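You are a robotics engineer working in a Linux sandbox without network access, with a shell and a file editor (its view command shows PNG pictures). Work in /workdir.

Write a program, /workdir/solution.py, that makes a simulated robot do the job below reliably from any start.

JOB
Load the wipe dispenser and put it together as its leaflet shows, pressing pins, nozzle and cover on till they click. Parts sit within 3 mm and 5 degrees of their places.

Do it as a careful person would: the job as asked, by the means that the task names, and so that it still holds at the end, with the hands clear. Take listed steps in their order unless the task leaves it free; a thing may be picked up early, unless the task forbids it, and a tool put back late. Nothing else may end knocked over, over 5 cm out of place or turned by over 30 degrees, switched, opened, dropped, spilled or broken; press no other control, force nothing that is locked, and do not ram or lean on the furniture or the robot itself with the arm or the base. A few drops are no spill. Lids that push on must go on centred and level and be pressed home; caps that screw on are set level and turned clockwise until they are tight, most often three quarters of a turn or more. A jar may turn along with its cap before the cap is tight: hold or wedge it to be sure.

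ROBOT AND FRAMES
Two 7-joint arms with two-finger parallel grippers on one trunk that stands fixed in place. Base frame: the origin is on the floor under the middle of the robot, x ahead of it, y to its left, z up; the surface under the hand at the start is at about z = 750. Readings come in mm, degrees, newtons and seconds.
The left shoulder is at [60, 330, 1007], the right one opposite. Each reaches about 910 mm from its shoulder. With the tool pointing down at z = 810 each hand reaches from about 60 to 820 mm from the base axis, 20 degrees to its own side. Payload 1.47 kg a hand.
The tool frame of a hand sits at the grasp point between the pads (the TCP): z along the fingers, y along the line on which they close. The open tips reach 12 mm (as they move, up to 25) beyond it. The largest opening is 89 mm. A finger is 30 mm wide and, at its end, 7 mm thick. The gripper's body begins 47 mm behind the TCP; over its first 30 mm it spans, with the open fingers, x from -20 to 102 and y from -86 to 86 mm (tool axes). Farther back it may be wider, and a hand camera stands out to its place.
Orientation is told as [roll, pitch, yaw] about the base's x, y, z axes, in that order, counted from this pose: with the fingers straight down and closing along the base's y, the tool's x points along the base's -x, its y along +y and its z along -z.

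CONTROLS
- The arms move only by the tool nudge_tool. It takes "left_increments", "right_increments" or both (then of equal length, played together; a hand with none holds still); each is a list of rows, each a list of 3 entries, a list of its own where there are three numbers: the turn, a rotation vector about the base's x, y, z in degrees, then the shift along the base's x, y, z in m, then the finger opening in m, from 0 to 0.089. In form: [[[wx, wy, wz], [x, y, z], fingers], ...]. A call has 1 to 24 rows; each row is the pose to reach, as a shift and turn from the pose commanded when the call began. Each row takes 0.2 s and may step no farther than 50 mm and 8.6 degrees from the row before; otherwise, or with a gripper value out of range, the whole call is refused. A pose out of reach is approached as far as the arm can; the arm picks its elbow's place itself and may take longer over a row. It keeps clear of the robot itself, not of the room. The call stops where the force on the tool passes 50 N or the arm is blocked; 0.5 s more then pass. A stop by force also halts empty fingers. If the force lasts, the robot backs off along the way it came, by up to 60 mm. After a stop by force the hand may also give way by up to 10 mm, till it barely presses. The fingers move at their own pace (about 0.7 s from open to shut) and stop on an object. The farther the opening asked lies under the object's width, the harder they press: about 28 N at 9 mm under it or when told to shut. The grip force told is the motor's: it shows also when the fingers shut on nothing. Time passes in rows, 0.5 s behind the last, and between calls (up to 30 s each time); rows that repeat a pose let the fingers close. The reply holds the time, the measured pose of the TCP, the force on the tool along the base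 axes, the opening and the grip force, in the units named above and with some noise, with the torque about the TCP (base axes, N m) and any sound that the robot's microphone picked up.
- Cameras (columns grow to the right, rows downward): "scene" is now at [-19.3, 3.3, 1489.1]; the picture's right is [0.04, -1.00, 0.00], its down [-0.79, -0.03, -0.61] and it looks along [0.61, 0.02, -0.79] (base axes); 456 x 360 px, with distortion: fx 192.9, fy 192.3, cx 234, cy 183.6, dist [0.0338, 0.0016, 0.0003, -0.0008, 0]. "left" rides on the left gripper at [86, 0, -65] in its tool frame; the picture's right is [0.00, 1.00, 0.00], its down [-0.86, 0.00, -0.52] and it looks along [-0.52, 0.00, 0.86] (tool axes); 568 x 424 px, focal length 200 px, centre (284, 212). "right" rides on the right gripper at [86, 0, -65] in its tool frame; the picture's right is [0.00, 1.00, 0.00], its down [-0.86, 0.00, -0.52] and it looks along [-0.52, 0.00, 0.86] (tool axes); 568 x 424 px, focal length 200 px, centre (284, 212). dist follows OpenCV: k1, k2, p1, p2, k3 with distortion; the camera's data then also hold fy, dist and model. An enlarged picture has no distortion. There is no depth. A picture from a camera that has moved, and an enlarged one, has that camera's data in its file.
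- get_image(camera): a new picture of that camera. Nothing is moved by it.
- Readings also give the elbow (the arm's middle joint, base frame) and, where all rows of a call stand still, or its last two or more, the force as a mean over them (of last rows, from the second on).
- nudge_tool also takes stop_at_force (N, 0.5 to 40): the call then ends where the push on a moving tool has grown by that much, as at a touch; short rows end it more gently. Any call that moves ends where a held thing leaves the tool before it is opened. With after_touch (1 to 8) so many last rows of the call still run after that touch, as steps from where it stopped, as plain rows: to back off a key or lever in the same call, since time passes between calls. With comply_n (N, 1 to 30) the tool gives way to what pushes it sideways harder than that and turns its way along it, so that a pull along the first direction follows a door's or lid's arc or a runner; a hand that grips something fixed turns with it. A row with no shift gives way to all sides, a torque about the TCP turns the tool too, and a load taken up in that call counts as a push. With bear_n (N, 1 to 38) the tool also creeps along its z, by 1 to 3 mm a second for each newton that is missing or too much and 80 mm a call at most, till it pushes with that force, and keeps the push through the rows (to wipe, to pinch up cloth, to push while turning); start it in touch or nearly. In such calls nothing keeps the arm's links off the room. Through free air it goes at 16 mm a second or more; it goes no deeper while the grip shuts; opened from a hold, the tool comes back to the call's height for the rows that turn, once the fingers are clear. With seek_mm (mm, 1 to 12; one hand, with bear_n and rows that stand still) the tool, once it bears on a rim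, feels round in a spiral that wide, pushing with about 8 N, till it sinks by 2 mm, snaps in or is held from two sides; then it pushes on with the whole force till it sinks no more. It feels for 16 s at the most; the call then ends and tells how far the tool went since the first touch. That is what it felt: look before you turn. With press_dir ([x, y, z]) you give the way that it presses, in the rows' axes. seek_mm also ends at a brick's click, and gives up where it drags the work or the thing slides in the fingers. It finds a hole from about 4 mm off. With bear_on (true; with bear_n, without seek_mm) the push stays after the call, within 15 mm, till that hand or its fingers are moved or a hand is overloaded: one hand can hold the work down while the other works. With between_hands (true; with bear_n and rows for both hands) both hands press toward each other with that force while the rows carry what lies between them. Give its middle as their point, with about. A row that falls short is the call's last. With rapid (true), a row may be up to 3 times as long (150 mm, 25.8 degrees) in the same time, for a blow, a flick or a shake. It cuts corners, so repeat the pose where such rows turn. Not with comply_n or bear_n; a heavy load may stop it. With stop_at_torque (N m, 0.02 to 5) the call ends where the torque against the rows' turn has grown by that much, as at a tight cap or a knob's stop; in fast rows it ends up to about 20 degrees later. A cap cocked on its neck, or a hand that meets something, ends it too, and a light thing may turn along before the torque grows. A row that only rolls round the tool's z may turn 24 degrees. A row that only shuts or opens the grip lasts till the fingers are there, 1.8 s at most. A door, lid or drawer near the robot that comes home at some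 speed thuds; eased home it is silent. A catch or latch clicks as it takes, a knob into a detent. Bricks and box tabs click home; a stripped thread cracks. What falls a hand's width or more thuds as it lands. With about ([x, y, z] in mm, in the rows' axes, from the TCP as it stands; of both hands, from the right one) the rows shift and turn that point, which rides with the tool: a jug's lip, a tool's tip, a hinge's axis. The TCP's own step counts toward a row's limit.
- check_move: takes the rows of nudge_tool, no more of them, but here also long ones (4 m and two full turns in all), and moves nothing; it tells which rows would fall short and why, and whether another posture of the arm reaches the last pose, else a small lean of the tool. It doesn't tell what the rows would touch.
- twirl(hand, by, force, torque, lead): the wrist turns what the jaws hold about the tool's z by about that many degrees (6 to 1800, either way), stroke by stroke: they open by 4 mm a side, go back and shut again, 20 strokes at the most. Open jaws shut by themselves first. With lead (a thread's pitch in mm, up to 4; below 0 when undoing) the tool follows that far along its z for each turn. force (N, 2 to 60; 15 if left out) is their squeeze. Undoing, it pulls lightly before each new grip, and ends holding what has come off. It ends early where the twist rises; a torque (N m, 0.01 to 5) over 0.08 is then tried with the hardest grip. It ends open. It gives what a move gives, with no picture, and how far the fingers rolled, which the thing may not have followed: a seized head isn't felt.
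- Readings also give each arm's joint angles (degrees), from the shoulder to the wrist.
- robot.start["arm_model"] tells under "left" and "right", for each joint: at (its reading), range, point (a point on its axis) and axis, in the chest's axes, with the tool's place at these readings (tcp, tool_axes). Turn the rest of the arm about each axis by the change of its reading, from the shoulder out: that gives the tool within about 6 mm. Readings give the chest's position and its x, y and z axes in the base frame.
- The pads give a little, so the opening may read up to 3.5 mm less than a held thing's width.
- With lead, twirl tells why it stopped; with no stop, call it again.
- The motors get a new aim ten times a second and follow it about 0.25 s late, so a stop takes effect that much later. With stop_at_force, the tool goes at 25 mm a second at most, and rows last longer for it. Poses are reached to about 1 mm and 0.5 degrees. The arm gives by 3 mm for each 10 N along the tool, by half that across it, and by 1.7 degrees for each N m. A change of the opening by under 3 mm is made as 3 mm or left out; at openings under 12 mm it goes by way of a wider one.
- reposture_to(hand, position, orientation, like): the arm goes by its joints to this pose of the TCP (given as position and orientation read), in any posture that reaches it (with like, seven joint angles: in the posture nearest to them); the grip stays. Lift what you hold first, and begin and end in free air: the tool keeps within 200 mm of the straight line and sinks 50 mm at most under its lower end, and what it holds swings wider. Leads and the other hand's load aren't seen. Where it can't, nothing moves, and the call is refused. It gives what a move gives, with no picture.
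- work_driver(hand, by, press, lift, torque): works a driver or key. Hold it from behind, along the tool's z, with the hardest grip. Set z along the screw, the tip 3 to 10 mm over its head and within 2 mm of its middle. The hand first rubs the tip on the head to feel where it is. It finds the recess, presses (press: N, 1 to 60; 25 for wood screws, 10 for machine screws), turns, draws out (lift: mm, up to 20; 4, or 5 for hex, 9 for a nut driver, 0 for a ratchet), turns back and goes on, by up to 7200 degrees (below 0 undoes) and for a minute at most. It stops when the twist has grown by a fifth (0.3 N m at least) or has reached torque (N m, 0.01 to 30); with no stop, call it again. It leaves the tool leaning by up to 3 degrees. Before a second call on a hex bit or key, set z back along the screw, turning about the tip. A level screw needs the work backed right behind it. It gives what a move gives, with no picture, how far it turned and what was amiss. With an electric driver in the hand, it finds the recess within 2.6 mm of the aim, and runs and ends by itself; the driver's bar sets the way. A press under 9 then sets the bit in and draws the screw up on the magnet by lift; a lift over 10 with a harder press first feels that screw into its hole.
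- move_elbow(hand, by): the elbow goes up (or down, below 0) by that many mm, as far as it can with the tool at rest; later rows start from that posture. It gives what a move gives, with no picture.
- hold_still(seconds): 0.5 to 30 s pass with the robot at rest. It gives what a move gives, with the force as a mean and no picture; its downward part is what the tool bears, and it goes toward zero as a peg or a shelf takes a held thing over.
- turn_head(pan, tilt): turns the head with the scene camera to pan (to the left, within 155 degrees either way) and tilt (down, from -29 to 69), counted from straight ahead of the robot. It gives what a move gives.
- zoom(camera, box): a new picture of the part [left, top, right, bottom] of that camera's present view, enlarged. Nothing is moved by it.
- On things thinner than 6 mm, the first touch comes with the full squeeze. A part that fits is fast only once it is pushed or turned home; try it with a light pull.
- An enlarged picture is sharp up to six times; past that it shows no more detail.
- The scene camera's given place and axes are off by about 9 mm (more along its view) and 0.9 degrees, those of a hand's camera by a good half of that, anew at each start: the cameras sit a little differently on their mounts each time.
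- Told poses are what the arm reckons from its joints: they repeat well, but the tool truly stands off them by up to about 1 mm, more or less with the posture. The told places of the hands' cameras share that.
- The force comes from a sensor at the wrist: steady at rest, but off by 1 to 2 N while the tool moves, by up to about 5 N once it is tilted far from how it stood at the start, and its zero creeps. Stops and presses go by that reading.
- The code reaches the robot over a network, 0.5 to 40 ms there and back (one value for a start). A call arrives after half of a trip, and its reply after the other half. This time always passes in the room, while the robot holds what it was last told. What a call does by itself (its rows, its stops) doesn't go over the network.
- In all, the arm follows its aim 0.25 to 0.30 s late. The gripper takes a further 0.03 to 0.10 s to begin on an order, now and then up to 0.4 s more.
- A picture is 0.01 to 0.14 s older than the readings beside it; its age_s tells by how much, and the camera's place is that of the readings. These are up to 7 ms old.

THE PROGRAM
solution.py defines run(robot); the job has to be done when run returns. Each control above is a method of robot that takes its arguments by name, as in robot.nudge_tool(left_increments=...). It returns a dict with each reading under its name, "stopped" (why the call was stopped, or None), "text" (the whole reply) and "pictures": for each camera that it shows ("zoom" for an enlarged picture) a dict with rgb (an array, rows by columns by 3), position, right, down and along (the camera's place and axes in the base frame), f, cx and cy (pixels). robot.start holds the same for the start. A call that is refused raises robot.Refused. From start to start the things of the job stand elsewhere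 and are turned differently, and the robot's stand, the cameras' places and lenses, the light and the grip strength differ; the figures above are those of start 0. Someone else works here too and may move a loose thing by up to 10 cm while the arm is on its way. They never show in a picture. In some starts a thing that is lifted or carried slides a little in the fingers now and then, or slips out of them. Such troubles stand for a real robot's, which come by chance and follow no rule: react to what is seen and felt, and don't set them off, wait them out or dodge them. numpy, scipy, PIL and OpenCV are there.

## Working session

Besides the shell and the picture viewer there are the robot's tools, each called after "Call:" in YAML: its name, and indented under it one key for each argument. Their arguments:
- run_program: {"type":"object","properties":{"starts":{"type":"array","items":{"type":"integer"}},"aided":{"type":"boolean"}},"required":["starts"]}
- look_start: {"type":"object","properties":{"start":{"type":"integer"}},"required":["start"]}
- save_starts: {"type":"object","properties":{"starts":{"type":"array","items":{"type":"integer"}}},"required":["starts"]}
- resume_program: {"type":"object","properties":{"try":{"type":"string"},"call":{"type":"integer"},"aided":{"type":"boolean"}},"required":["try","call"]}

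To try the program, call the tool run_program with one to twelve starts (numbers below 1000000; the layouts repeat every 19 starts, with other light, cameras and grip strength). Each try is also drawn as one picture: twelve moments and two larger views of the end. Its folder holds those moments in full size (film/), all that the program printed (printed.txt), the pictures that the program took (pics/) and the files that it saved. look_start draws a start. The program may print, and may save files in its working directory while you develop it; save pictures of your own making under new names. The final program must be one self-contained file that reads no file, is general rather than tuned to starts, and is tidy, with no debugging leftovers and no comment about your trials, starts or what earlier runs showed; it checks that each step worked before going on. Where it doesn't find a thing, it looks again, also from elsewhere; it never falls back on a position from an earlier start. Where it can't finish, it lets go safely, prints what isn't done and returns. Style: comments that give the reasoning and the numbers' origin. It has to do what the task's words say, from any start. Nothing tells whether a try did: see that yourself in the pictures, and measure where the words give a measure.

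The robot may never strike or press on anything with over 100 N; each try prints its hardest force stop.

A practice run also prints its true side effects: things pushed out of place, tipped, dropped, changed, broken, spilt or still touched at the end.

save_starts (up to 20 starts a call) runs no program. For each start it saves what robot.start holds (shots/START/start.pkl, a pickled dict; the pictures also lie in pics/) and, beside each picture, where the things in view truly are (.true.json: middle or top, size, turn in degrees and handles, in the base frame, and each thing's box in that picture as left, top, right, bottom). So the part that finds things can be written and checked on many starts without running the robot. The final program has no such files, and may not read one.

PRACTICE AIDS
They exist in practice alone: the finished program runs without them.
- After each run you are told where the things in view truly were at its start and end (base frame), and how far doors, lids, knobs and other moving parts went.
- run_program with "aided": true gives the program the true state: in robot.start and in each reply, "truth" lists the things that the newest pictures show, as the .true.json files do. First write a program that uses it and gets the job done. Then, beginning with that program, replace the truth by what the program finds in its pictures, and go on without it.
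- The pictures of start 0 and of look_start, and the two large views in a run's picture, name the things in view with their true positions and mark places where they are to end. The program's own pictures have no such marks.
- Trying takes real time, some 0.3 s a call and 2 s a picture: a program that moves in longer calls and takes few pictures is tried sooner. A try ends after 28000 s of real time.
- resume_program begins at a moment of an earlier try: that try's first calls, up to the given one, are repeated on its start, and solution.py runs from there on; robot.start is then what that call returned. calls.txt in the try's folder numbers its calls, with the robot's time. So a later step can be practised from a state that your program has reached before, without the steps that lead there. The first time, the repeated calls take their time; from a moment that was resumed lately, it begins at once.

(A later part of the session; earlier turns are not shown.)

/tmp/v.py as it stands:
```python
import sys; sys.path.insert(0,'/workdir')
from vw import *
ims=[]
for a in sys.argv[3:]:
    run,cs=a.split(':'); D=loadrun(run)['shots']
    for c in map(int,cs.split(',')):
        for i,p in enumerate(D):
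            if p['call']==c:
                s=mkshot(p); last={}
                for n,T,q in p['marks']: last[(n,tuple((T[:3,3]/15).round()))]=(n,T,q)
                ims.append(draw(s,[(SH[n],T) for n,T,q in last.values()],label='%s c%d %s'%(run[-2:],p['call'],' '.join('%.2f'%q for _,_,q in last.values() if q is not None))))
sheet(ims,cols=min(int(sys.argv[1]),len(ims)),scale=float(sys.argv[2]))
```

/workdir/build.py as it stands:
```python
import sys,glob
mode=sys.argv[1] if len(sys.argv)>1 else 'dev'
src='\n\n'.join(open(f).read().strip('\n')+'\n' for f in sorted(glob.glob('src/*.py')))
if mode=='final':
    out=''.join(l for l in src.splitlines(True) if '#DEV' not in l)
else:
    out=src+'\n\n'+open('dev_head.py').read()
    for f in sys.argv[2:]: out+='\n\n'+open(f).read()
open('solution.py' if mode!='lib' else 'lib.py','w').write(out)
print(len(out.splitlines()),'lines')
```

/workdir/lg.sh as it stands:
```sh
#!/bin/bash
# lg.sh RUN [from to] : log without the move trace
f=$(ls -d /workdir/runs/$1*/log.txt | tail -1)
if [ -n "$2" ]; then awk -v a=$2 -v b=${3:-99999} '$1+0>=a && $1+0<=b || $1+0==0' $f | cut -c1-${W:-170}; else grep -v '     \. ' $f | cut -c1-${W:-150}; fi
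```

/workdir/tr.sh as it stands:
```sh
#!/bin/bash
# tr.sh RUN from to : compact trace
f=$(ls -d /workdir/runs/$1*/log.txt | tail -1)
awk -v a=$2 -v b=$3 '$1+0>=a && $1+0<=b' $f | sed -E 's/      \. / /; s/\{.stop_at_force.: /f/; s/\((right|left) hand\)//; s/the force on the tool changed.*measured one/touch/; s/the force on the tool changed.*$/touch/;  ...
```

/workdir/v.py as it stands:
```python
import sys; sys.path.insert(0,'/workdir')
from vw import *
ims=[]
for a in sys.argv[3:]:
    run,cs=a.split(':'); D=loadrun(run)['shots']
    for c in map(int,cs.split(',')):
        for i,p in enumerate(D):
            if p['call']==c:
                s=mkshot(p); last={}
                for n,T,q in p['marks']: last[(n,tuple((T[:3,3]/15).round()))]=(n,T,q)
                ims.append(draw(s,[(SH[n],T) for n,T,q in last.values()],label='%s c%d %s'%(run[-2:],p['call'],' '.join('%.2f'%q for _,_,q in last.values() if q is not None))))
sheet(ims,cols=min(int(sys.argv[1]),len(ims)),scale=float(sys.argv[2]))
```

Call:
run_program:
  starts: [50,51,52,53,54,55,56,40,41,43,45,48]
  aided: true

```text
start 50: the program ran to its end; ended at 179 s after 143 calls; force stops 0; side effects: wd pin2 is still touched; picture: runs/026_start50/film.png
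truly, at the start (base frame, mm): moisture pad middle [660.0, 225.0, 775.0], turned -90.0 degrees; wipe refill middle [529.0, 148.0, 770.0], turned 9.0 degrees; wipe refill middle [451.0, 258.0, 770.0], turned 8.0 degrees; weight plate middle [414.0, 14.0, 769.0], turned -121.0 degrees; side window middle [555.0, 376.0, 792.0], turned 0.0 degrees; side window middle [555.0, 336.0, 792.0], turned 0.0 degrees; dispenser lid middle [669.0, -269.0, 770.0], turned 167.0 degrees; corner pin middle [502.0, -344.0, 770.0], turned 1.0 degrees; corner pin middle [435.0, -144.0, 770.0], turned -3.0 degrees; corner pin middle [405.0, -84.0, 770.0], turned -38.0 degrees; corner pin middle [480.0, -207.0, 770.0], turned 27.0 degrees; nozzle middle [490.0, -111.0, 770.0], turned -31.0 degrees; nozzle cover middle [443.0, -308.0, 775.0], turned -115.0 degrees; dispenser case middle [600.0, 10.0, 798.0], turned -90.0 degrees; dispenser parts board middle [555.0, 10.0, 764.0], turned -90.0 degrees; wet wipe middle [829.0, -236.0, 759.0], its own corners [[840.0, -217.0, 756.0], [875.0, -194.0, 753.0], [780.0, -282.0, 773.0], [788.0, -295.0, 750.0]], 27% lying open
truly, at the end (base frame, mm): moisture pad middle [660.0, 225.0, 775.0], turned -90.0 degrees; wipe refill middle [529.0, 148.0, 770.0], turned 9.0 degrees; wipe refill middle [451.0, 258.0, 770.0], turned 8.0 degrees; weight plate middle [414.0, 14.0, 769.0], turned -121.0 degrees; side window middle [555.0, 376.0, 792.0], turned 0.0 degrees; side window middle [555.0, 336.0, 792.0], turned 0.0 degrees; dispenser lid middle [669.0, -269.0, 770.0], turned 167.0 degrees; corner pin middle [502.0, -344.0, 770.0], turned 1.0 degrees; corner pin middle [435.0, -144.0, 770.0], turned -3.0 degrees; corner pin middle [405.0,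 -83.0, 920.0], turned 40.0 degrees; corner pin middle [480.0, -207.0, 770.0], turned 27.0 degrees; nozzle middle [490.0, -111.0, 770.0], turned -30.0 degrees; nozzle cover middle [443.0, -308.0, 775.0], turned -115.0 degrees; dispenser parts board middle [555.0, 10.0, 764.0], turned -90.0 degrees; dispenser case middle [600.0, 10.0, 798.0], turned -90.0 degrees
truly, parts that move: navy bottle lid turns from 0 (shut) to 150 (open) degrees: -0 at the start, -0 to -0 on the way, -0 at the end
FAILED at 0 Retry('the right arm finds no way: it found no way there; nothing moved')

start 51: the program ran to its end; ended at 473 s after 382 calls; force stops 0; side effects: none; picture: runs/026_start51/film.png
truly, at the start (base frame, mm): moisture pad middle [710.0, 225.0, 775.0], turned -90.0 degrees; wipe refill middle [610.0, 225.0, 770.0], turned -90.0 degrees; wipe refill middle [518.0, 204.0, 770.0], turned 83.0 degrees; weight plate middle [491.0, -62.0, 769.0], turned -74.0 degrees; side window middle [605.0, 376.0, 792.0], turned 0.0 degrees; side window middle [605.0, 336.0, 792.0], turned 0.0 degrees; dispenser lid middle [711.0, -297.0, 773.0], turned 119.0 degrees; corner pin middle [470.0, 65.0, 770.0], turned -123.0 degrees; corner pin middle [529.0, -275.0, 770.0], turned -152.0 degrees; corner pin middle [481.0, -335.0, 770.0], turned 142.0 degrees; corner pin middle [551.0, -222.0, 770.0], turned -21.0 degrees; nozzle middle [541.0, 54.0, 770.0], turned 99.0 degrees; nozzle cover middle [588.0, -333.0, 775.0], turned 88.0 degrees; dispenser case middle [650.0, 10.0, 798.0], turned -90.0 degrees; dispenser parts board middle [605.0, 10.0, 764.0], turned -90.0 degrees
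truly, at the end (base frame, mm): moisture pad middle [650.0, 10.0, 779.0], turned 90.0 degrees; wipe refill middle [651.0, 10.0, 792.0], turned 90.0 degrees; wipe refill middle [650.0, 9.0, 808.0], turned 90.0 degrees; weight plate middle [650.0, 9.0, 823.0], turned 90.0 degrees; side window middle [724.0, -12.0, 764.0], turned -91.0 degrees; side window middle [687.0, 9.0, 804.0], turned 90.0 degrees; dispenser lid middle [711.0, -297.0, 773.0], turned 119.0 degrees; corner pin middle [469.0, 66.0, 770.0], turned 147.0 degrees; corner pin middle [530.0, -277.0, 770.0], turned -62.0 degrees; corner pin middle [479.0, -336.0, 770.0], turned -128.0 degrees; corner pin middle [550.0, -224.0, 770.0], turned -111.0 degrees; nozzle middle [541.0, 54.0, 770.0], turned 99.0 degrees; nozzle cover middle [588.0, -333.0, 775.0], turned 88.0 degrees; dispenser case middle [650.0, 10.0, 798.0], turned -90.0 degrees; dispenser leaflet middle [871.0, 50.0, 883.0], turned -90.0 degrees; dispenser parts board middle [605.0, 10.0, 764.0], turned -90.0 degrees
FAILED at 5 Retry('the side window lies where the fingers do not fit')

start 52: the program ran to its end; ended at 978 s after 737 calls; force stops 0; side effects: none; picture: runs/026_start52/film.png
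truly, at the start (base frame, mm): moisture pad middle [560.0, 175.0, 775.0], turned -90.0 degrees; wipe refill middle [460.0, 175.0, 770.0], turned -90.0 degrees; wipe refill middle [369.0, 208.0, 770.0], turned 85.0 degrees; weight plate middle [329.0, 16.0, 769.0], turned 36.0 degrees; side window middle [455.0, 326.0, 792.0], turned 0.0 degrees; side window middle [455.0, 286.0, 792.0], turned 0.0 degrees; dispenser lid middle [522.0, -310.0, 773.0], turned 93.0 degrees; corner pin middle [395.0, -75.0, 770.0], turned 135.0 degrees; corner pin middle [274.0, -324.0, 763.0], turned 174.0 degrees; corner pin middle [409.0, -411.0, 770.0], turned 122.0 degrees; corner pin middle [464.0, -160.0, 770.0], turned -131.0 degrees; nozzle middle [335.0, -377.0, 770.0], turned 162.0 degrees; nozzle cover middle [411.0, -198.0, 775.0], turned -12.0 degrees; dispenser case middle [500.0, -40.0, 798.0], turned -90.0 degrees; dispenser parts board middle [455.0, -40.0, 764.0], turned -90.0 degrees; navy bottle lid middle [845.0, -366.0, 922.0], turned to -0.0 degrees (shut 0.0, open 150.0)
truly, at the end (base frame, mm): moisture pad middle [504.0, -31.0, 779.0], turned 95.0 degrees; wipe refill middle [504.0, -31.0, 792.0], turned 95.0 degrees; wipe refill middle [504.0, -30.0, 808.0], turned -85.0 degrees; weight plate middle [504.0, -31.0, 823.0], turned -85.0 degrees; side window middle [579.0, -37.0, 764.0], turned -91.0 degrees; side window middle [406.0, 42.0, 764.0], turned -35.0 degrees; dispenser lid middle [522.0, -310.0, 773.0], turned 93.0 degrees; corner pin middle [393.0, -76.0, 770.0], turned -135.0 degrees; corner pin middle [274.0, -324.0, 763.0], turned 174.0 degrees; corner pin middle [407.0, -412.0, 770.0], turned -148.0 degrees; corner pin middle [462.0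, -159.0, 770.0], turned 139.0 degrees; nozzle middle [335.0, -377.0, 770.0], turned 162.0 degrees; nozzle cover middle [411.0, -198.0, 775.0], turned -12.0 degrees; dispenser parts board middle [455.0, -40.0, 764.0], turned -90.0 degrees; dispenser case middle [504.0, -31.0, 798.0], turned -85.0 degrees; dispenser leaflet middle [721.0, 0.0, 883.0], turned -90.0 degrees
truly, parts that move: navy bottle lid turns from 0 (shut) to 150 (open) degrees: -0 at the start, -0 to -0 on the way, -0 at the end
FAILED at 4 Retry('the fingers missed the side window')

start 53: the program ran to its end; ended at 1829 s after 1422 calls; force stops 0; side effects: none; picture: runs/026_start53/film.png
truly, at the start (base frame, mm): moisture pad middle [610.0, 175.0, 775.0], turned -90.0 degrees; wipe refill middle [513.0, 158.0, 770.0], turned 71.0 degrees; wipe refill middle [392.0, 183.0, 770.0], turned -95.0 degrees; weight plate middle [418.0, -10.0, 769.0], turned -24.0 degrees; side window middle [505.0, 326.0, 792.0], turned 0.0 degrees; side window middle [505.0, 286.0, 792.0], turned 0.0 degrees; dispenser lid middle [600.0, -265.0, 773.0], turned -90.0 degrees; corner pin middle [404.0, -159.0, 770.0], turned -47.0 degrees; corner pin middle [502.0, -415.0, 770.0], turned 171.0 degrees; corner pin middle [548.0, -398.0, 770.0], turned 163.0 degrees; corner pin middle [533.0, -166.0, 770.0], turned 50.0 degrees; nozzle middle [453.0, -214.0, 770.0], turned 122.0 degrees; nozzle cover middle [372.0, -357.0, 775.0], turned 123.0 degrees; dispenser case middle [550.0, -40.0, 798.0], turned -90.0 degrees; dispenser parts board middle [505.0, -40.0, 764.0], turned -90.0 degrees; dispenser leaflet middle [771.0, 0.0, 883.0], turned -90.0 degrees
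truly, at the end (base frame, mm): moisture pad middle [550.0, -41.0, 779.0], turned 90.0 degrees; wipe refill middle [551.0, -40.0, 792.0], turned -90.0 degrees; wipe refill middle [550.0, -40.0, 808.0], turned 90.0 degrees; weight plate middle [550.0, -41.0, 823.0], turned -90.0 degrees; side window middle [587.0, -41.0, 804.0], turned -90.0 degrees; side window middle [640.0, -68.0, 764.0], turned 92.0 degrees; dispenser lid middle [600.0, -265.0, 773.0], turned -90.0 degrees; corner pin middle [403.0, -161.0, 770.0], turned -137.0 degrees; corner pin middle [501.0, -417.0, 770.0], turned -100.0 degrees; corner pin middle [548.0, -400.0, 770.0], turned -107.0 degrees; corner pin middle [535.0, -167.0, 770.0], turned -40.0 degrees; nozzle middle [453.0, -214.0, 770.0], turned 122.0 degrees; nozzle cover middle [372.0, -357.0, 775.0], turned 123.0 degrees; dispenser case middle [550.0, -40.0, 798.0], turned -90.0 degrees; dispenser parts board middle [505.0, -40.0, 764.0], turned -90.0 degrees; dispenser leaflet middle [771.0, 0.0, 883.0], turned -90.0 degrees
truly, parts that move: navy bottle lid turns from 0 (shut) to 150 (open) degrees: -0 at the start, -0 to -0 on the way, -0 at the end
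FAILED at 4 Slipped('the side window slipped out of the fingers')

start 54: the program ran to its end; ended at 489 s after 374 calls; force stops 0; side effects: none; picture: runs/026_start54/film.png
truly, at the start (base frame, mm): moisture pad middle [510.0, 275.0, 775.0], turned -90.0 degrees; wipe refill middle [410.0, 248.0, 770.0], turned 114.0 degrees; wipe refill middle [277.0, 350.0, 770.0], turned 51.0 degrees; weight plate middle [269.0, 70.0, 769.0], turned -71.0 degrees; side window middle [405.0, 426.0, 792.0], turned 0.0 degrees; side window middle [405.0, 386.0, 792.0], turned 0.0 degrees; dispenser lid middle [505.0, -248.0, 773.0], turned 127.0 degrees; corner pin middle [342.0, 146.0, 770.0], turned 141.0 degrees; corner pin middle [249.0, -59.0, 770.0], turned 107.0 degrees; corner pin middle [396.0, -274.0, 770.0], turned -23.0 degrees; corner pin middle [430.0, -51.0, 770.0], turned -120.0 degrees; nozzle middle [330.0, -79.0, 770.0], turned -113.0 degrees; nozzle cover middle [280.0, -154.0, 775.0], turned 114.0 degrees; dispenser case middle [450.0, 60.0, 798.0], turned -90.0 degrees; dispenser parts board middle [405.0, 60.0, 764.0], turned -90.0 degrees; dispenser leaflet middle [671.0, 100.0, 883.0], turned -90.0 degrees
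truly, at the end (base frame, mm): moisture pad middle [450.0, 59.0, 779.0], turned -90.0 degrees; wipe refill middle [450.0, 60.0, 792.0], turned 90.0 degrees; wipe refill middle [450.0, 60.0, 808.0], turned -90.0 degrees; weight plate middle [450.0, 60.0, 823.0], turned 90.0 degrees; side window middle [405.0, 425.0, 792.0], turned 0.0 degrees; side window middle [486.0, 60.0, 804.0], turned 90.0 degrees; dispenser lid middle [505.0, -248.0, 773.0], turned 127.0 degrees; corner pin middle [340.0, 145.0, 770.0], turned -129.0 degrees; corner pin middle [492.0, -100.0, 770.0], turned 0.0 degrees; corner pin middle [395.0, -276.0, 770.0], turned -113.0 degrees; nozzle middle [330.0, -79.0, 770.0], turned -113.0 degrees; nozzle cover middle [280.0, -154.0, 775.0], turned 114.0 degrees; dispenser case middle [450.0, 60.0, 798.0], turned -90.0 degrees; dispenser parts board middle [405.0, 60.0, 764.0], turned -90.0 degrees; dispenser leaflet middle [671.0, 100.0, 883.0], turned -90.0 degrees; wet wipe middle [678.0, -186.0, 759.0], its own corners [[690.0, -167.0, 756.0], [725.0, -145.0, 753.0], [630.0, -233.0, 772.0], [638.0, -245.0, 750.0]], 27% lying open
truly, parts that move: navy bottle lid turns from 0 (shut) to 150 (open) degrees: -0 at the start, -0 to -0 on the way, -0 at the end
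FAILED at 4 Retry('the side window does not sit right')

start 55: the program ran to its end; ended at 756 s after 545 calls; force stops 0; side effects: none; picture: runs/026_start55/film.png
truly, at the start (base frame, mm): moisture pad middle [610.0, 225.0, 775.0], turned -90.0 degrees; wipe refill middle [510.0, 225.0, 770.0], turned -90.0 degrees; wipe refill middle [424.0, 186.0, 770.0], turned -108.0 degrees; weight plate middle [377.0, -77.0, 769.0], turned -150.0 degrees; side window middle [505.0, 376.0, 792.0], turned 0.0 degrees; side window middle [505.0, 336.0, 792.0], turned 0.0 degrees; dispenser lid middle [620.0, -233.0, 770.0], turned 6.0 degrees; corner pin middle [527.0, -367.0, 770.0], turned 11.0 degrees; corner pin middle [652.0, 1.0, 770.0], turned -31.0 degrees; corner pin middle [397.0, 64.0, 770.0], turned 103.0 degrees; corner pin middle [388.0, 25.0, 770.0], turned 128.0 degrees; nozzle middle [349.0, -242.0, 770.0], turned -89.0 degrees; nozzle cover middle [424.0, -305.0, 775.0], turned 52.0 degrees; dispenser case middle [550.0, 10.0, 798.0], turned -90.0 degrees; dispenser parts board middle [505.0, 10.0, 764.0], turned -90.0 degrees; dispenser leaflet middle [771.0, 50.0, 883.0], turned -90.0 degrees
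truly, at the end (base frame, mm): moisture pad middle [551.0, 10.0, 779.0], turned 90.0 degrees; wipe refill middle [550.0, 9.0, 808.0], turned 90.0 degrees; wipe refill middle [552.0, 10.0, 792.0], turned -91.0 degrees; weight plate middle [550.0, 10.0, 823.0], turned 90.0 degrees; side window middle [514.0, 10.0, 804.0], turned -90.0 degrees; side window middle [587.0, 10.0, 804.0], turned -91.0 degrees; dispenser lid middle [550.0, 10.0, 839.0], turned 90.0 degrees; corner pin middle [520.0, -65.0, 838.0], turned -69.0 degrees; corner pin middle [521.0, 85.0, 837.0], turned 160.0 degrees; corner pin middle [578.0, -65.0, 838.0], turned -48.0 degrees; corner pin middle [579.0, 85.0, 837.0], turned -56.0 degrees; nozzle middle [550.0, 10.0, 851.0], turned -131.0 degrees; nozzle cover middle [550.0, 10.0, 863.0], turned 53.0 degrees
truly, parts that move: navy bottle lid turns from 0 (shut) to 150 (open) degrees: -0 at the start, -0 to -0 on the way, -0 at the end
DONE

start 56: the program ran to its end; ended at 1137 s after 773 calls; force stops 0; side effects: none; picture: runs/026_start56/film.png
truly, at the start (base frame, mm): moisture pad middle [660.0, 175.0, 775.0], turned -90.0 degrees; wipe refill middle [458.0, 121.0, 770.0], turned 61.0 degrees; wipe refill middle [461.0, 280.0, 770.0], turned -114.0 degrees; weight plate middle [422.0, -49.0, 769.0], turned 124.0 degrees; side window middle [555.0, 326.0, 792.0], turned 0.0 degrees; side window middle [555.0, 286.0, 792.0], turned 0.0 degrees; dispenser lid middle [650.0, -265.0, 773.0], turned -90.0 degrees; corner pin middle [510.0, -421.0, 770.0], turned -82.0 degrees; corner pin middle [430.0, -142.0, 770.0], turned 140.0 degrees; corner pin middle [507.0, -169.0, 770.0], turned -144.0 degrees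; corner pin middle [373.0, -380.0, 758.0], turned -176.0 degrees; nozzle middle [537.0, -380.0, 770.0], turned -2.0 degrees; nozzle cover middle [448.0, -351.0, 775.0], turned -117.0 degrees; dispenser case middle [600.0, -40.0, 798.0], turned -90.0 degrees; dispenser parts board middle [555.0, -40.0, 764.0], turned -90.0 degrees
truly, at the end (base frame, mm): moisture pad middle [601.0, -40.0, 779.0], turned 90.0 degrees; wipe refill middle [600.0, -41.0, 792.0], turned 90.0 degrees; wipe refill middle [600.0, -40.0, 808.0], turned -90.0 degrees; weight plate middle [600.0, -40.0, 823.0], turned 90.0 degrees; side window middle [637.0, -40.0, 804.0], turned -90.0 degrees; side window middle [563.0, -40.0, 804.0], turned 90.0 degrees; dispenser lid middle [650.0, -265.0, 773.0], turned -90.0 degrees; corner pin middle [512.0, -421.0, 770.0], turned 7.0 degrees; corner pin middle [428.0, -143.0, 770.0], turned -131.0 degrees; corner pin middle [508.0, -171.0, 770.0], turned -55.0 degrees; corner pin middle [434.0, -243.0, 770.0], turned -30.0 degrees; nozzle middle [537.0, -380.0, 770.0], turned -2.0 degrees; nozzle cover middle [448.0, -351.0, 775.0], turned -117.0 degrees; dispenser case middle [600.0, -40.0, 798.0], turned -90.0 degrees; dispenser leaflet middle [821.0, 0.0, 883.0], turned -90.0 degrees; dispenser parts board middle [555.0, -40.0, 764.0], turned -90.0 degrees
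truly, parts that move: navy bottle lid turns from 0 (shut) to 150 (open) degrees: -0 at the start, -0 to -0 on the way, -0 at the end; yellow bottle lid turns from 0 (shut) to 150 (open) degrees: -0 at the start, -0 to -0 on the way, -0 at the end
FAILED at 5 Retry('no side window is to be seen')

start 40: the program ran to its end; ended at 1245 s after 856 calls; force stops 0; side effects: none; picture: runs/026_start40/film.png
truly, at the start (base frame, mm): moisture pad middle [560.0, 225.0, 775.0], turned -90.0 degrees; wipe refill middle [451.0, 231.0, 770.0], turned -70.0 degrees; wipe refill middle [308.0, 251.0, 770.0], turned -98.0 degrees; weight plate middle [365.0, -206.0, 769.0], turned 8.0 degrees; side window middle [455.0, 376.0, 792.0], turned 0.0 degrees; side window middle [455.0, 336.0, 792.0], turned 0.0 degrees; dispenser lid middle [579.0, -267.0, 773.0], turned -117.0 degrees; corner pin middle [286.0, -129.0, 763.0], turned -95.0 degrees; corner pin middle [397.0, -327.0, 770.0], turned -10.0 degrees; corner pin middle [483.0, -377.0, 770.0], turned -4.0 degrees; corner pin middle [479.0, -229.0, 770.0], turned -71.0 degrees; nozzle middle [286.0, 138.0, 765.0], turned -81.0 degrees; nozzle cover middle [319.0, -340.0, 775.0], turned -61.0 degrees; dispenser case middle [500.0, 10.0, 798.0], turned -90.0 degrees; dispenser leaflet middle [721.0, 50.0, 883.0], turned -90.0 degrees; dispenser parts board middle [455.0, 10.0, 764.0], turned -90.0 degrees
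truly, at the end (base frame, mm): moisture pad middle [501.0, 10.0, 779.0], turned -90.0 degrees; wipe refill middle [500.0, 10.0, 792.0], turned 90.0 degrees; wipe refill middle [500.0, 9.0, 808.0], turned -90.0 degrees; weight plate middle [500.0, 10.0, 823.0], turned 90.0 degrees; side window middle [536.0, 10.0, 804.0], turned -90.0 degrees; side window middle [632.0, 74.0, 774.0], turned 0.0 degrees; dispenser lid middle [579.0, -267.0, 773.0], turned -117.0 degrees; corner pin middle [330.0, -66.0, 770.0], turned -142.0 degrees; corner pin middle [397.0, -327.0, 770.0], turned -10.0 degrees; corner pin middle [483.0, -377.0, 770.0], turned -4.0 degrees; corner pin middle [479.0, -229.0, 770.0], turned -71.0 degrees; nozzle middle [286.0, 138.0, 765.0], turned -80.0 degrees; nozzle cover middle [319.0, -340.0, 775.0], turned -61.0 degrees; dispenser case middle [500.0, 10.0, 798.0], turned -90.0 degrees; dispenser leaflet middle [721.0, 50.0, 883.0], turned -90.0 degrees; dispenser parts board middle [455.0, 10.0, 764.0], turned -90.0 degrees
truly, parts that move: navy bottle lid turns from 0 (shut) to 150 (open) degrees: -0 at the start, -0 to -0 on the way, -0 at the end
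FAILED at 4 Retry('the side window lies where the fingers do not fit')

start 41: the program ran to its end; ended at 263 s after 161 calls; force stops 0; side effects: none; picture: runs/026_start41/film.png
truly, at the start (base frame, mm): moisture pad middle [560.0, 175.0, 775.0], turned -90.0 degrees; wipe refill middle [335.0, 313.0, 770.0], turned 40.0 degrees; wipe refill middle [345.0, 130.0, 770.0], turned -14.0 degrees; weight plate middle [344.0, -142.0, 769.0], turned 24.0 degrees; side window middle [455.0, 326.0, 792.0], turned 0.0 degrees; side window middle [455.0, 286.0, 792.0], turned 0.0 degrees; dispenser lid middle [525.0, -242.0, 773.0], turned -95.0 degrees; corner pin middle [345.0, -27.0, 770.0], turned 129.0 degrees; corner pin middle [295.0, -355.0, 770.0], turned 85.0 degrees; corner pin middle [387.0, -233.0, 770.0], turned 117.0 degrees; corner pin middle [468.0, -408.0, 770.0], turned 119.0 degrees; nozzle middle [321.0, -253.0, 770.0], turned 146.0 degrees; nozzle cover middle [408.0, -405.0, 775.0], turned -128.0 degrees; dispenser case middle [500.0, -40.0, 798.0], turned -90.0 degrees; dispenser parts board middle [455.0, -40.0, 764.0], turned -90.0 degrees; dispenser leaflet middle [721.0, 0.0, 883.0], turned -90.0 degrees
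truly, at the end (base frame, mm): moisture pad middle [560.0, 175.0, 775.0], turned -90.0 degrees; wipe refill middle [335.0, 313.0, 770.0], turned 40.0 degrees; wipe refill middle [345.0, 130.0, 770.0], turned -14.0 degrees; weight plate middle [344.0, -142.0, 769.0], turned 24.0 degrees; side window middle [455.0, 326.0, 792.0], turned 0.0 degrees; side window middle [455.0, 286.0, 792.0], turned 0.0 degrees; dispenser lid middle [525.0, -242.0, 773.0], turned -95.0 degrees; corner pin middle [345.0, -27.0, 770.0], turned -169.0 degrees; corner pin middle [328.0, 37.0, 770.0], turned -30.0 degrees; corner pin middle [387.0, -233.0, 770.0], turned 167.0 degrees; corner pin middle [468.0, -408.0, 770.0], turned 171.0 degrees; nozzle middle [321.0, -253.0, 770.0], turned 146.0 degrees; nozzle cover middle [408.0, -405.0, 775.0], turned -128.0 degrees; dispenser leaflet middle [721.0, 0.0, 883.0], turned -90.0 degrees; dispenser case middle [500.0, -40.0, 798.0], turned -90.0 degrees; dispenser parts board middle [455.0, -40.0, 764.0], turned -90.0 degrees
FAILED at 0 Retry('no grasp on the moisture pad holds good at a close look')

start 43: the program ran to its end; ended at 1150 s after 780 calls; force stops 0; side effects: none; picture: runs/026_start43/film.png
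truly, at the start (base frame, mm): moisture pad middle [710.0, 325.0, 775.0], turned -90.0 degrees; wipe refill middle [610.0, 325.0, 770.0], turned -90.0 degrees; wipe refill middle [488.0, 375.0, 770.0], turned 6.0 degrees; weight plate middle [533.0, 190.0, 769.0], turned 1.0 degrees; side window middle [605.0, 476.0, 792.0], turned 0.0 degrees; side window middle [605.0, 436.0, 792.0], turned 0.0 degrees; dispenser lid middle [700.0, -115.0, 773.0], turned -90.0 degrees; corner pin middle [572.0, -98.0, 770.0], turned -117.0 degrees; corner pin middle [460.0, -123.0, 770.0], turned -55.0 degrees; corner pin middle [553.0, -63.0, 770.0], turned -150.0 degrees; corner pin middle [627.0, -224.0, 770.0], turned 167.0 degrees; nozzle middle [522.0, -141.0, 770.0], turned -7.0 degrees; nozzle cover middle [547.0, -207.0, 775.0], turned 10.0 degrees
truly, at the end (base frame, mm): moisture pad middle [650.0, 110.0, 779.0], turned 90.0 degrees; wipe refill middle [651.0, 110.0, 792.0], turned 90.0 degrees; wipe refill middle [650.0, 110.0, 808.0], turned -90.0 degrees; weight plate middle [651.0, 110.0, 823.0], turned -90.0 degrees; side window middle [614.0, 110.0, 804.0], turned 90.0 degrees; side window middle [687.0, 110.0, 804.0], turned 90.0 degrees; dispenser lid middle [700.0, -115.0, 773.0], turned -90.0 degrees; corner pin middle [570.0, -97.0, 770.0], turned 153.0 degrees; corner pin middle [478.0, -49.0, 770.0], turned 0.0 degrees; corner pin middle [552.0, -61.0, 770.0], turned 119.0 degrees; corner pin middle [626.0, -227.0, 770.0], turned -103.0 degrees; nozzle middle [522.0, -141.0, 770.0], turned -7.0 degrees; nozzle cover middle [547.0, -207.0, 775.0], turned 10.0 degrees; dispenser case middle [650.0, 110.0, 798.0], turned -90.0 degrees; dispenser parts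 board middle [605.0, 110.0, 764.0], turned -90.0 degrees; dispenser leaflet middle [871.0, 150.0, 883.0], turned -90.0 degrees
truly, parts that move: navy bottle lid turns from 0 (shut) to 150 (open) degrees: -0 at the start, -0 to -0 on the way, -0 at the end
FAILED at 5 Retry('no side window is to be seen')

start 45: the program ran to its end; ended at 707 s after 511 calls; force stops 0; side effects: none; picture: runs/026_start45/film.png
truly, at the start (base frame, mm): moisture pad middle [560.0, 225.0, 775.0], turned -90.0 degrees; wipe refill middle [478.0, 178.0, 770.0], turned 102.0 degrees; wipe refill middle [340.0, 296.0, 770.0], turned 66.0 degrees; weight plate middle [353.0, 41.0, 769.0], turned -132.0 degrees; side window middle [455.0, 376.0, 792.0], turned 0.0 degrees; side window middle [455.0, 336.0, 792.0], turned 0.0 degrees; dispenser lid middle [550.0, -215.0, 773.0], turned -90.0 degrees; corner pin middle [463.0, -372.0, 770.0], turned 60.0 degrees; corner pin middle [335.0, -268.0, 770.0], turned -142.0 degrees; corner pin middle [375.0, -89.0, 770.0], turned 131.0 degrees; corner pin middle [315.0, -227.0, 770.0], turned 102.0 degrees; nozzle middle [390.0, -168.0, 770.0], turned 45.0 degrees; nozzle cover middle [404.0, -372.0, 775.0], turned -7.0 degrees; dispenser case middle [500.0, 10.0, 798.0], turned -90.0 degrees; dispenser parts board middle [455.0, 10.0, 764.0], turned -90.0 degrees; dispenser leaflet middle [721.0, 50.0, 883.0], turned -90.0 degrees
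truly, at the end (base frame, mm): moisture pad middle [500.0, 10.0, 779.0], turned 90.0 degrees; wipe refill middle [500.0, 10.0, 792.0], turned 90.0 degrees; wipe refill middle [501.0, 10.0, 808.0], turned 90.0 degrees; weight plate middle [499.0, 10.0, 823.0], turned -90.0 degrees; side window middle [463.0, 8.0, 804.0], turned -89.0 degrees; side window middle [536.0, 8.0, 804.0], turned -90.0 degrees; dispenser lid middle [500.0, 8.0, 839.0], turned -90.0 degrees; corner pin middle [471.0, -67.0, 837.0], turned 33.0 degrees; corner pin middle [528.0, 83.0, 837.0], turned 58.0 degrees; corner pin middle [529.0, -67.0, 837.0], turned -32.0 degrees; corner pin middle [470.0, 83.0, 837.0], turned -57.0 degrees; nozzle middle [500.0, 8.0, 851.0], turned -62.0 degrees; nozzle cover middle [500.0, 8.0, 863.0], turned 13.0 degrees; dispenser case middle [500.0, 8.0, 798.0], turned -90.0 degrees
DONE

start 48: the program ran to its end; ended at 817 s after 640 calls; force stops 0; side effects: none; picture: runs/026_start48/film.png
truly, at the start (base frame, mm): moisture pad middle [560.0, 225.0, 775.0], turned -90.0 degrees; wipe refill middle [363.0, 215.0, 770.0], turned -5.0 degrees; wipe refill middle [351.0, 333.0, 770.0], turned -97.0 degrees; weight plate middle [371.0, -111.0, 769.0], turned -111.0 degrees; side window middle [455.0, 376.0, 792.0], turned 0.0 degrees; side window middle [455.0, 336.0, 792.0], turned 0.0 degrees; dispenser lid middle [559.0, -282.0, 773.0], turned -103.0 degrees; corner pin middle [463.0, -354.0, 770.0], turned -115.0 degrees; corner pin middle [356.0, -365.0, 770.0], turned 124.0 degrees; corner pin middle [370.0, -325.0, 770.0], turned 71.0 degrees; corner pin middle [421.0, -300.0, 770.0], turned 164.0 degrees; nozzle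 middle [285.0, 145.0, 765.0], turned 7.0 degrees; nozzle cover middle [304.0, -327.0, 775.0], turned -13.0 degrees; dispenser case middle [500.0, 10.0, 798.0], turned -90.0 degrees; dispenser parts board middle [455.0, 10.0, 764.0], turned -90.0 degrees; dispenser leaflet middle [721.0, 50.0, 883.0], turned -90.0 degrees
truly, at the end (base frame, mm): moisture pad middle [500.0, 9.0, 779.0], turned -90.0 degrees; wipe refill middle [501.0, 10.0, 808.0], turned -90.0 degrees; wipe refill middle [501.0, 9.0, 792.0], turned 90.0 degrees; weight plate middle [501.0, 9.0, 823.0], turned -90.0 degrees; side window middle [415.0, 143.0, 764.0], turned -66.0 degrees; side window middle [537.0, 9.0, 804.0], turned -90.0 degrees; dispenser lid middle [559.0, -282.0, 773.0], turned -103.0 degrees; corner pin middle [465.0, -355.0, 770.0], turned -30.0 degrees; corner pin middle [354.0, -366.0, 770.0], turned -148.0 degrees; corner pin middle [372.0, -325.0, 770.0], turned -15.0 degrees; corner pin middle [420.0, -302.0, 770.0], turned -113.0 degrees; nozzle middle [285.0, 145.0, 765.0], turned 8.0 degrees; nozzle cover middle [304.0, -327.0, 775.0], turned -13.0 degrees; dispenser case middle [500.0, 10.0, 798.0], turned -90.0 degrees; dispenser parts board middle [455.0, 10.0, 764.0], turned -90.0 degrees; dispenser leaflet middle [721.0, 50.0, 883.0], turned -90.0 degrees
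truly, parts that move: navy bottle lid turns from 0 (shut) to 150 (open) degrees: -0 at the start, -0 to -0 on the way, -0 at the end
FAILED at 4 Slipped('the side window slipped out of the fingers')
```

```bash
cd /workdir; for r in 51 54 48; do echo "== $r"; ./lg.sh 026_start$r | sed -n '/STATE 4/,$p' | grep -v 'spot\|^ *File\|^    ' | head -42 | cut -c1-135; done
```

```text
== 51
 156 STATE 4
 156 pick side window left [604.1 336.1 835.5 | 1.6 -9.9 179.7] 4 20 0
 159 far [604.8 334.8 762.4 | 0.0 0.1 0.1] 0.99
 161 near [604.5 334.5 762.0 | -0.2 0.1 0.3] 1.0
 164 gripped 4.0 25.7 [-0.23  0.42 -0.13]
 169 in hand [ 0.06  0.02 -0.55] [0.06 0.01 0.02] 1.0
 170 track [650.0 9.5 762.3 | -0.0 0.1 -90.0] 0.98 1
 172 in hand [0.03 0.02 0.3 ] [0.05 0.   0.03] 1.0
 173 track [650.0 9.6 762.2 | -0.0 0.1 -90.0] 0.99 2
 178 aligned (0, 0) [ 0.32  0.   -0.18]
 180 lowered side window True -0.22 [ 0.1 -0.2  0.3]
 183 check [-1.0 37.0 12.0 | 0.1 0.0 -0.1] 0.0 off [ 0.5   0.97 -0.  ] [ 0.   -0.14 -0.06]
 186 check [2.9 36.5 12.0 | 0.1 -0.0 0.1] 0.0 off [-0.01 -2.87 -0.03] [-0.04 -0.1   0.07]
 189 check [1.5 36.8 12.0 | 0.1 -0.0 0.2] 0.0 off [ 0.35 -1.51 -0.01] [-0.04 -0.08  0.17]
 193 check [-4.3 36.5 12.0 | -0.0 -0.0 0.1] 0.0 off [-0.02  4.33  0.01] [-0.02  0.05  0.14]
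 193 RETRY the side window does not sit right
 198 slot [681.1 7.9 773.1 | 0.0 0.0 -89.9] 0.97
 198 found side window [681.1 7.9 773.1 | 0.0 0.0 -89.9]
 198 pick side window left [605.1 352.3 825.3 | -0.0 -46.5 90.1] 55 71 26
 201 far [605.4 376.7 762.3 | 2.5 0.0 0.2] 0.97
 203 near [605.3 376.6 762.2 | 1.9 0.0 0.6] 0.98
 206 gripped 54.7 27.9 [0.58 0.42 0.27]
 210 in hand [ 0.48  0.12 -0.22] [0.21 2.45 0.03] 0.97
 211 track [650.1 9.5 762.0 | 0.0 -0.0 -89.9] 0.99 1
 213 in hand [ 0.45  0.12 -0.3 ] [0.31 2.66 0.01] 0.99
 214 track [649.9 9.4 762.1 | 0.0 -0.0 -89.9] 0.98 2
 218 aligned (0, 0) [ 0.28 -0.02 -0.15]
 219 lowered side window True 59.45 [0.3 0.8 1. ]
 220 lowered side window True 59.45 [0.1 0.9 1.2]
 223 in hand [ 0.46  0.12 -0.29] [0.26 2.54 0.04] 0.97
 224 track [650.2 9.7 761.9 | 0.0 0.0 -90.0] 0.99 1
 226 in hand [ 0.42  0.11 -0.25] [ 0.31  2.55 -0.02] 0.99
 227 track [650.2 9.6 762.0 | -0.0 -0.0 -89.9] 0.99 2
 231 aligned (0, 0) [ 0.05  0.17 -0.33]
 232 lowered side window True 59.63 [0.1 0.5 0.9]
 233 lowered side window True 59.63 [0.4 0.5 1.1]
 236 in hand [ 0.49  0.13 -0.24] [0.3  2.46 0.06] 0.97
 237 track [650.1 9.5 761.9 | 0.0 -0.0 -89.9] 0.99 1
 239 in hand [0.54 0.09 0.11] [-0.1   1.9  -0.08] 0.93
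 240 track [650.1 9.4 761.9 | -0.1 -0.0 -89.9] 0.98 2
 241 aligned (0, 1) [ 0.18 -0.1  -0.76]
 242 lowered side window True 59.36 [0.2 0.7 0.9]
== 54
 168 STATE 4
 168 pick side window left [405.9 386.9 833.0 | 1.3 -0.4 179.7] 4 20 0
 173 far [405.1 384.9 762.2 | -0.2 0.4 -0.4] 0.98
 175 near [404.9 384.9 762.2 | -0.1 0.6 -0.4] 1.0
 178 gripped 3.9 25.6 [-0.45 -0.1   0.4 ]
 182 in hand [-0.02 -0.06  0.28] [-0.02 -0.01 -0.02] 0.99
 183 track [450.3 59.5 761.9 | -0.0 0.0 -90.4] 1.0 1
 185 in hand [-0.01 -0.06 -0.04] [-0.01 -0.01 -0.03] 1.0
 186 track [450.0 59.5 761.7 | 0.0 0.0 -90.4] 1.0 2
 187 aligned (0, 0) [-0.21 -0.08  0.03]
 189 lowered side window True 0.67 [0.  0.7 0.4]
 192 check [4.0 36.7 12.3 | 0.1 0.1 -0.3] 1.0 off [ 0.2  -4.04  0.32] [ 0.14 -0.11 -0.31]
 195 check [3.6 37.5 12.0 | 0.1 0.2 -0.3] 0.0 off [ 0.93 -3.56 -0.04] [ 0.15 -0.13 -0.29]
 198 check [-3.8 36.3 12.0 | -0.0 -0.1 -0.2] 0.0 off [-0.19  3.82 -0.  ] [-0.06  0.   -0.22]
 201 check [4.2 36.4 12.0 | 0.1 -0.1 -0.3] 0.0 off [-0.13 -4.2   0.02] [-0.14 -0.06 -0.27]
 201 RETRY the side window does not sit right
 206 slot [486.8 59.4 775.6 | -0.0 0.0 -90.7] 1.0
 206 found side window [486.8 59.4 775.6 | -0.0 0.0 -90.7]
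 210 press 0.53 [-0.17 -0.37  0.47] [0. 0.] False
 211 press 0.53 [-1.18  0.84  3.79] [ 0.3 -0.1] False
 212 press 0.53 [-0.73  0.17  6.37] [ 0.2 -0.1] False
 213 press 0.53 [-0.5   0.83  9.21] [ 0.1 -0.1] False
 214 press 0.53 [-0.47  0.17 11.7 ] [ 0.1 -0.1] False
 215 press 0.53 [-1.34  1.14 15.07] [ 0.1 -0.1] False
 217 check [2.0 36.7 12.0 | 0.1 0.0 -0.0] 0.0 off [ 0.19 -1.98 -0.  ] [ 0.   -0.1  -0.02]
 220 check [3.2 37.0 12.0 | 0.1 0.0 -0.0] 0.0 off [ 0.43 -3.23 -0.04] [ 0.02 -0.13 -0.04]
 223 check [-2.4 36.0 12.0 | 0.0 0.0 0.0] 0.0 off [-0.49  2.42  0.01] [ 0.01 -0.04  0.03]
 226 check [4.6 36.0 12.0 | 0.1 -0.1 -0.0] 0.0 off [-0.57 -4.62  0.02] [-0.12 -0.09 -0.05]
 226 RETRY the side window does not sit right
 231 slot [486.4 60.4 775.8 | -0.0 -0.0 -90.4] 1.0
 231 found side window [486.4 60.4 775.8 | -0.0 -0.0 -90.4]
 235 press 0.63 [ 0.16 -0.11  0.81] [0. 0.] False
 236 press 0.53 [-0.34  0.64  3.5 ] [ 0.3 -0.1] False
 237 press 0.53 [-0.03  0.06  6.02] [-0.4  0. ] False
 238 press 0.53 [-1.19  0.86  9.37] [0.2 0. ] False
 239 press 0.53 [-0.49  0.21 11.78] [-0.4  0. ] False
 240 press 0.53 [-0.99  0.95 14.96] [0. 0.] False
 242 check [1.8 37.3 12.0 | 0.2 -0.0 0.1] 0.0 off [ 0.75 -1.78 -0.01] [-0.01 -0.19  0.09]
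 245 check [3.6 37.5 12.0 | 0.1 0.0 -0.0] 0.0 off [ 0.95 -3.62 -0.03] [ 0.02 -0.12 -0.03]
 248 check [0.7 36.5 12.0 | -0.0 0.0 0.0] 0.0 off [ 0.   -0.66 -0.  ] [0.   0.04 0.  ]
 251 check [4.0 36.7 12.0 | 0.0 -0.0 -0.0] 0.0 off [ 0.15 -4.02  0.01] [-0.02 -0.05 -0.05]
 251 RETRY the side window does not sit right
== 48
 162 STATE 4
 162 pick side window left [455.0 336.0 833.3 | -0.1 -0.0 179.8] 4 20 0
 165 far [454.9 334.9 762.5 | -1.9 0.6 -0.3] 0.92
 167 near [454.9 334.7 762.8 | -2.0 1.1 -0.5] 1.0
 170 gripped 4.0 25.3 [ 0.1  -0.05 -0.18]
 174 in hand [0.01 0.01 0.72] [0.01 0.01 0.  ] 0.95
 175 track [499.9 9.9 762.1 | -0.0 -0.1 -90.2] 0.99 1
 177 in hand [-0.02  0.06  0.54] [ 0.01 -0.01  0.02] 0.96
 178 track [499.9 9.9 762.0 | -0.0 -0.0 -90.2] 0.99 2
 179 aligned (0, 0) [ 0.18 -0.04 -0.18]
 181 lowered side window True 6.58 [-0.2 -0.2 -0.5]
 182 lowered side window True 2.48 [-0.1  0.3 -0.7]
 185 check [1.3 36.5 14.5 | 0.0 0.1 179.6] 1.0 off [ 0.   -1.32 -0.02] [-0.08  0.03 -0.44]
 189 press 0.2 [-0.07  0.02  0.62] [0. 0.] False
 190 press 0.2 [-0.43  0.6   3.34] [0.2 0. ] False
 191 press 0.2 [-0.12 -0.19  5.64] [0.1 0. ] False
 192 press 0.2 [-0.12  0.25  8.16] [-0.2  0. ] False
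 193 press 0.2 [-1.13  1.21 11.  ] [0.  0.1] False
 194 press 0.1 [-0.78  0.58 13.36] [0.  0.1] False
 196 check [0.4 36.5 12.0 | 0.1 -0.0 0.1] 0.0 off [ 0.05 -0.44 -0.02] [-0.04 -0.1   0.11]
 198 check [-2.8 36.5 12.0 | -0.0 -0.0 0.0] 0.0 off [0.02 2.83 0.  ] [-0.02  0.    0.03]
 201 check [-3.8 36.5 12.1 | 0.7 -0.6 -2.1] 0.0 off [0.   3.84 0.1 ] [-0.64 -0.66 -2.05]
 204 check [4.0 36.6 12.0 | 0.1 0.0 0.0] 0.0 off [ 0.13 -4.    0.03] [ 0.01 -0.12  0.03]
 204 RETRY the side window does not sit right
 209 slot [536.1 11.2 775.3 | 0.0 0.0 -90.1] 1.0
 209 found side window [536.1 11.2 775.3 | 0.0 0.0 -90.1]
 213 press -0.0 [-0.13  0.06  0.55] [0. 0.] False
 214 press -0.0 [-1.13  0.65  3.6 ] [ 0.3 -0.1] False
 215 press -0.0 [-0.14 -0.01  5.36] [-0.4 -0.1] False
 216 press -0.0 [-1.43  0.94  8.41] [0.2 0. ] False
 217 press -0.0 [-0.4  -0.06 10.39] [-0.2  0. ] False
 218 press -0.1 [-0.79  0.74 13.47] [0. 0.] False
 220 check [0.4 36.5 12.0 | 0.1 -0.0 0.1] 0.0 off [ 0.04 -0.44 -0.02] [-0.05 -0.11  0.13]
 222 check [-1.7 36.7 12.0 | 0.0 -0.0 0.0] 0.0 off [ 0.2   1.67 -0.01] [-0.01 -0.04  0.02]
 225 check [-4.2 36.7 12.0 | 0.1 0.0 0.1] 0.0 off [0.24 4.16 0.02] [ 0.03 -0.14  0.11]
 228 check [4.0 36.7 12.0 | 0.1 0.0 0.0] 0.0 off [ 0.17 -4.    0.02] [ 0.01 -0.07  0.02]
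 228 RETRY the side window does not sit right
 233 slot [536.2 9.3 775.2 | 0.0 -0.0 -90.1] 1.0
 233 found side window [536.2 9.3 775.2 | 0.0 -0.0 -90.1]
 237 press 0.1 [0.16 0.08 0.85] [0. 0.] False
 238 press 0.1 [-0.84  0.82  3.64] [ 0.2 -0.1] False
 239 press 0.1 [-0.22  0.08  5.73] [0.1 0. ] False
```

```bash
cd /workdir && python3 build.py lib >/dev/null; OMP_NUM_THREADS=1 python3 v.py 4 0.65 026_start54:192,195,198,201,206,217 026_start51:183,186,189,193,198 026_start48:196
```

```text
(no output)
```

View /workdir/pics/m1.png

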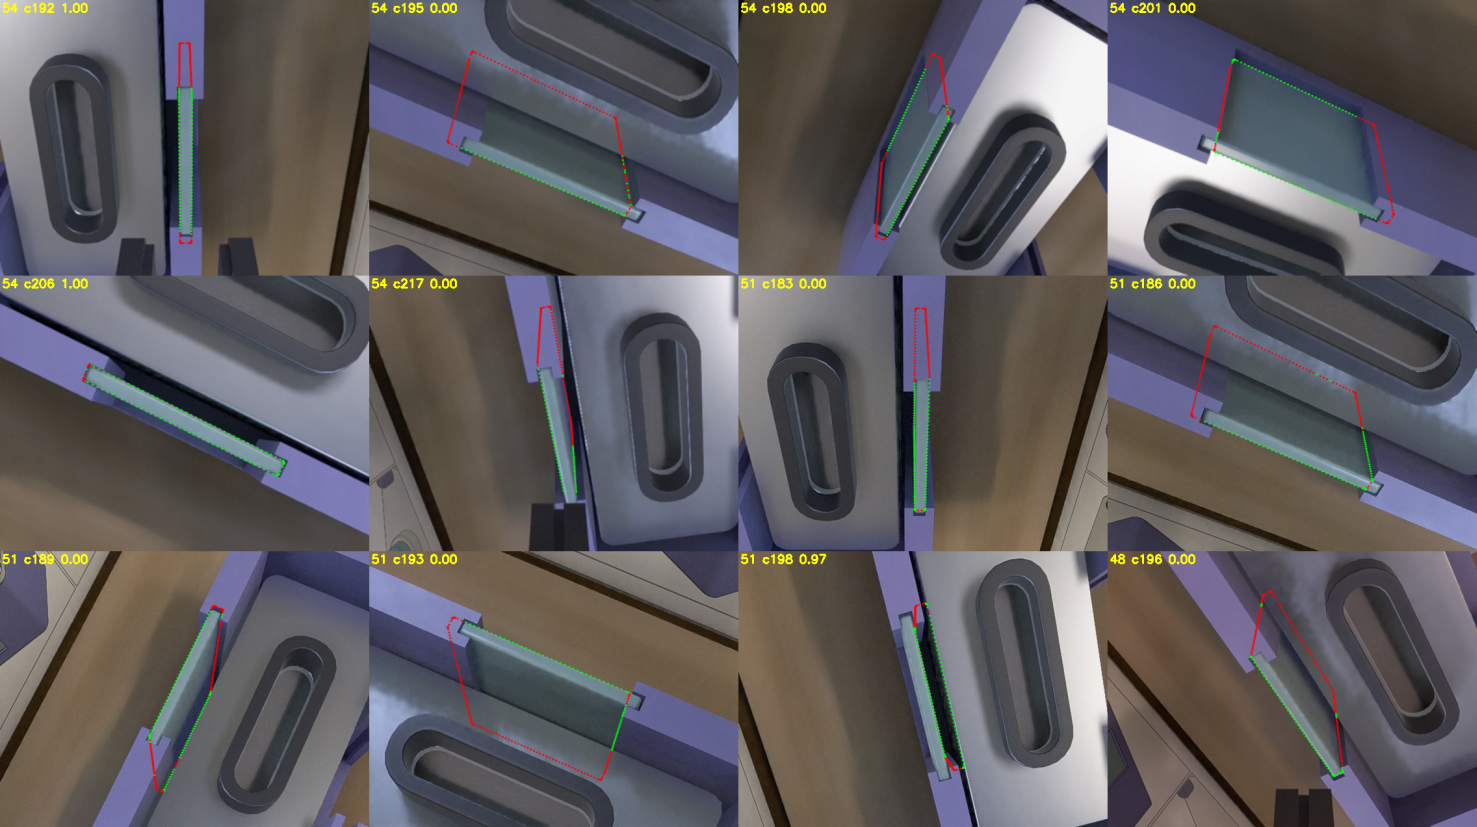

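```bash
cd /workdir && echo == 50; ./lg.sh 026_start50 | grep -v 'spot\|^ *File\|^    [a-z]\|found' | sed -n '4,30p' | cut -c1-135; Q=1 ./tr.sh 026_start50 80 100 | tail -8; echo == 41;  ./lg.sh 026_start41 | grep -v 'spot\|^ *File\|^    [a-z]\|found' | sed -n '4,30p' | cut -c1-135
```

```text
== 50
  46 STATE -1
  61 slot [554.2 336.6 762.2 | -1.2 0.2 0.6] 1.0
  62 slot [554.6 379.5 762.2 | 1.5 -0.2 0.4] 0.9
 110 hunt lid [ 668.89 -269.2   797.24] [667.8 -268.8 760.2 | 0.4 3.4 -12.4] 0.94 3
 110 pick corner pin right [389.9 -72.8 791.3 | -0.0 45.0 142.5] 16 32 10
 113 far [416.2 -91.9 770.1 | -178.4 90.0 -35.1] 0.99
 115 near [416.4 -92.0 769.6 | -140.4 90.0 3.2] 0.96
 118 gripped 16.0 27.6 [-0.39  0.13 -0.33]
 120 in hand [ 0.15  0.41 -0.17] [-0.06  0.65  0.05] 1.0
 123 in hand [ 0.16  0.41 -0.18] [-0.05  0.62  0.04] 1.0
 125 in hand [ 0.16  0.41 -0.19] [-0.04  0.61  0.04] 1.0
 127 in hand [ 0.16  0.41 -0.18] [-0.04  0.62  0.04] 1.0
 129 in hand [ 0.16  0.41 -0.18] [-0.04  0.61  0.03] 1.0
 131 in hand [ 0.16  0.4  -0.18] [-0.04  0.62  0.04] 1.0
 133 in hand [ 0.17  0.39 -0.19] [-0.05  0.61  0.04] 1.0
 135 in hand [ 0.17  0.4  -0.19] [-0.05  0.59  0.05] 1.0
Traceback (most recent call last):

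The above exception was the direct cause of the following exception:

Traceback (most recent call last):
== 41
  46 STATE -1
  61 slot [450.6 287.7 762.1 | -0.9 0.3 1.5] 0.93
  62 slot [450.3 330.1 762.0 | 1.0 -0.0 1.4] 0.93
  62 pick corner pin right [288.3 -355.4 786.9 | 0.0 -15.0 175.9] 27 43 None
  67 far [293.6 -341.4 766.1 | -13.9 90.0 -108.7] 0.92
  69 near [296.2 -341.3 769.7 | 0.2 90.0 -93.9] 0.98
  72 gripped 26.7 27.5 [-0.08 -0.03 -0.23]
  74 in hand [-0.6   0.16 -0.04] [ 0.17 -0.   -0.03] 0.95
  80 staged [319.3 25.2 770.1 | 90.0 75.0 149.9]
  80 STATE 0
  80 pick moisture pad left [559.0 179.6 793.8 | -0.2 -0.0 -88.7] 57.0 73.0 0
  85 far [560.4 174.7 769.5 | -0.2 -0.1 -88.6] 1.0
  85 pick moisture pad left [560.5 176.0 796.0 | 0.2 -9.9 91.3] 57.0 73.0 0
  88 far [559.3 175.7 769.8 | -0.1 0.1 -88.6] 1.0
  88 pick moisture pad left [559.4 175.7 794.0 | -0.1 0.1 -88.6] 57.0 73.0 0
  91 far [560.3 174.9 769.6 | -0.1 0.1 -88.6] 1.0
  91 RETRY no grasp on the moisture pad holds good at a close look
  92 pick moisture pad left [560.4 176.1 796.1 | 0.1 -10.1 91.4] 57.0 73.0 0
  95 far [559.4 175.4 769.6 | -0.1 0.2 -88.6] 1.0
  95 pick moisture pad left [559.4 175.4 793.8 | -0.1 0.2 -88.6] 57.0 73.0 0
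  98 far [560.2 175.2 769.7 | -0.1 0.0 -88.6] 1.0
  98 pick moisture pad left [560.3 176.4 796.2 | 0.1 -10.0 91.4] 57.0 73.0 0
 101 far [559.3 175.3 769.7 | -0.0 0.2 -88.6] 1.0
 101 RETRY no grasp on the moisture pad holds good at a close look
 102 pick moisture pad left [559.3 175.3 793.9 | -0.0 0.2 -88.6] 57.0 73.0 0
 105 far [560.3 175.0 769.7 | -0.0 0.0 -88.6] 1.0
 105 pick moisture pad left [560.3 176.2 796.2 | 0.1 -10.0 91.4] 57.0 73.0 0
```

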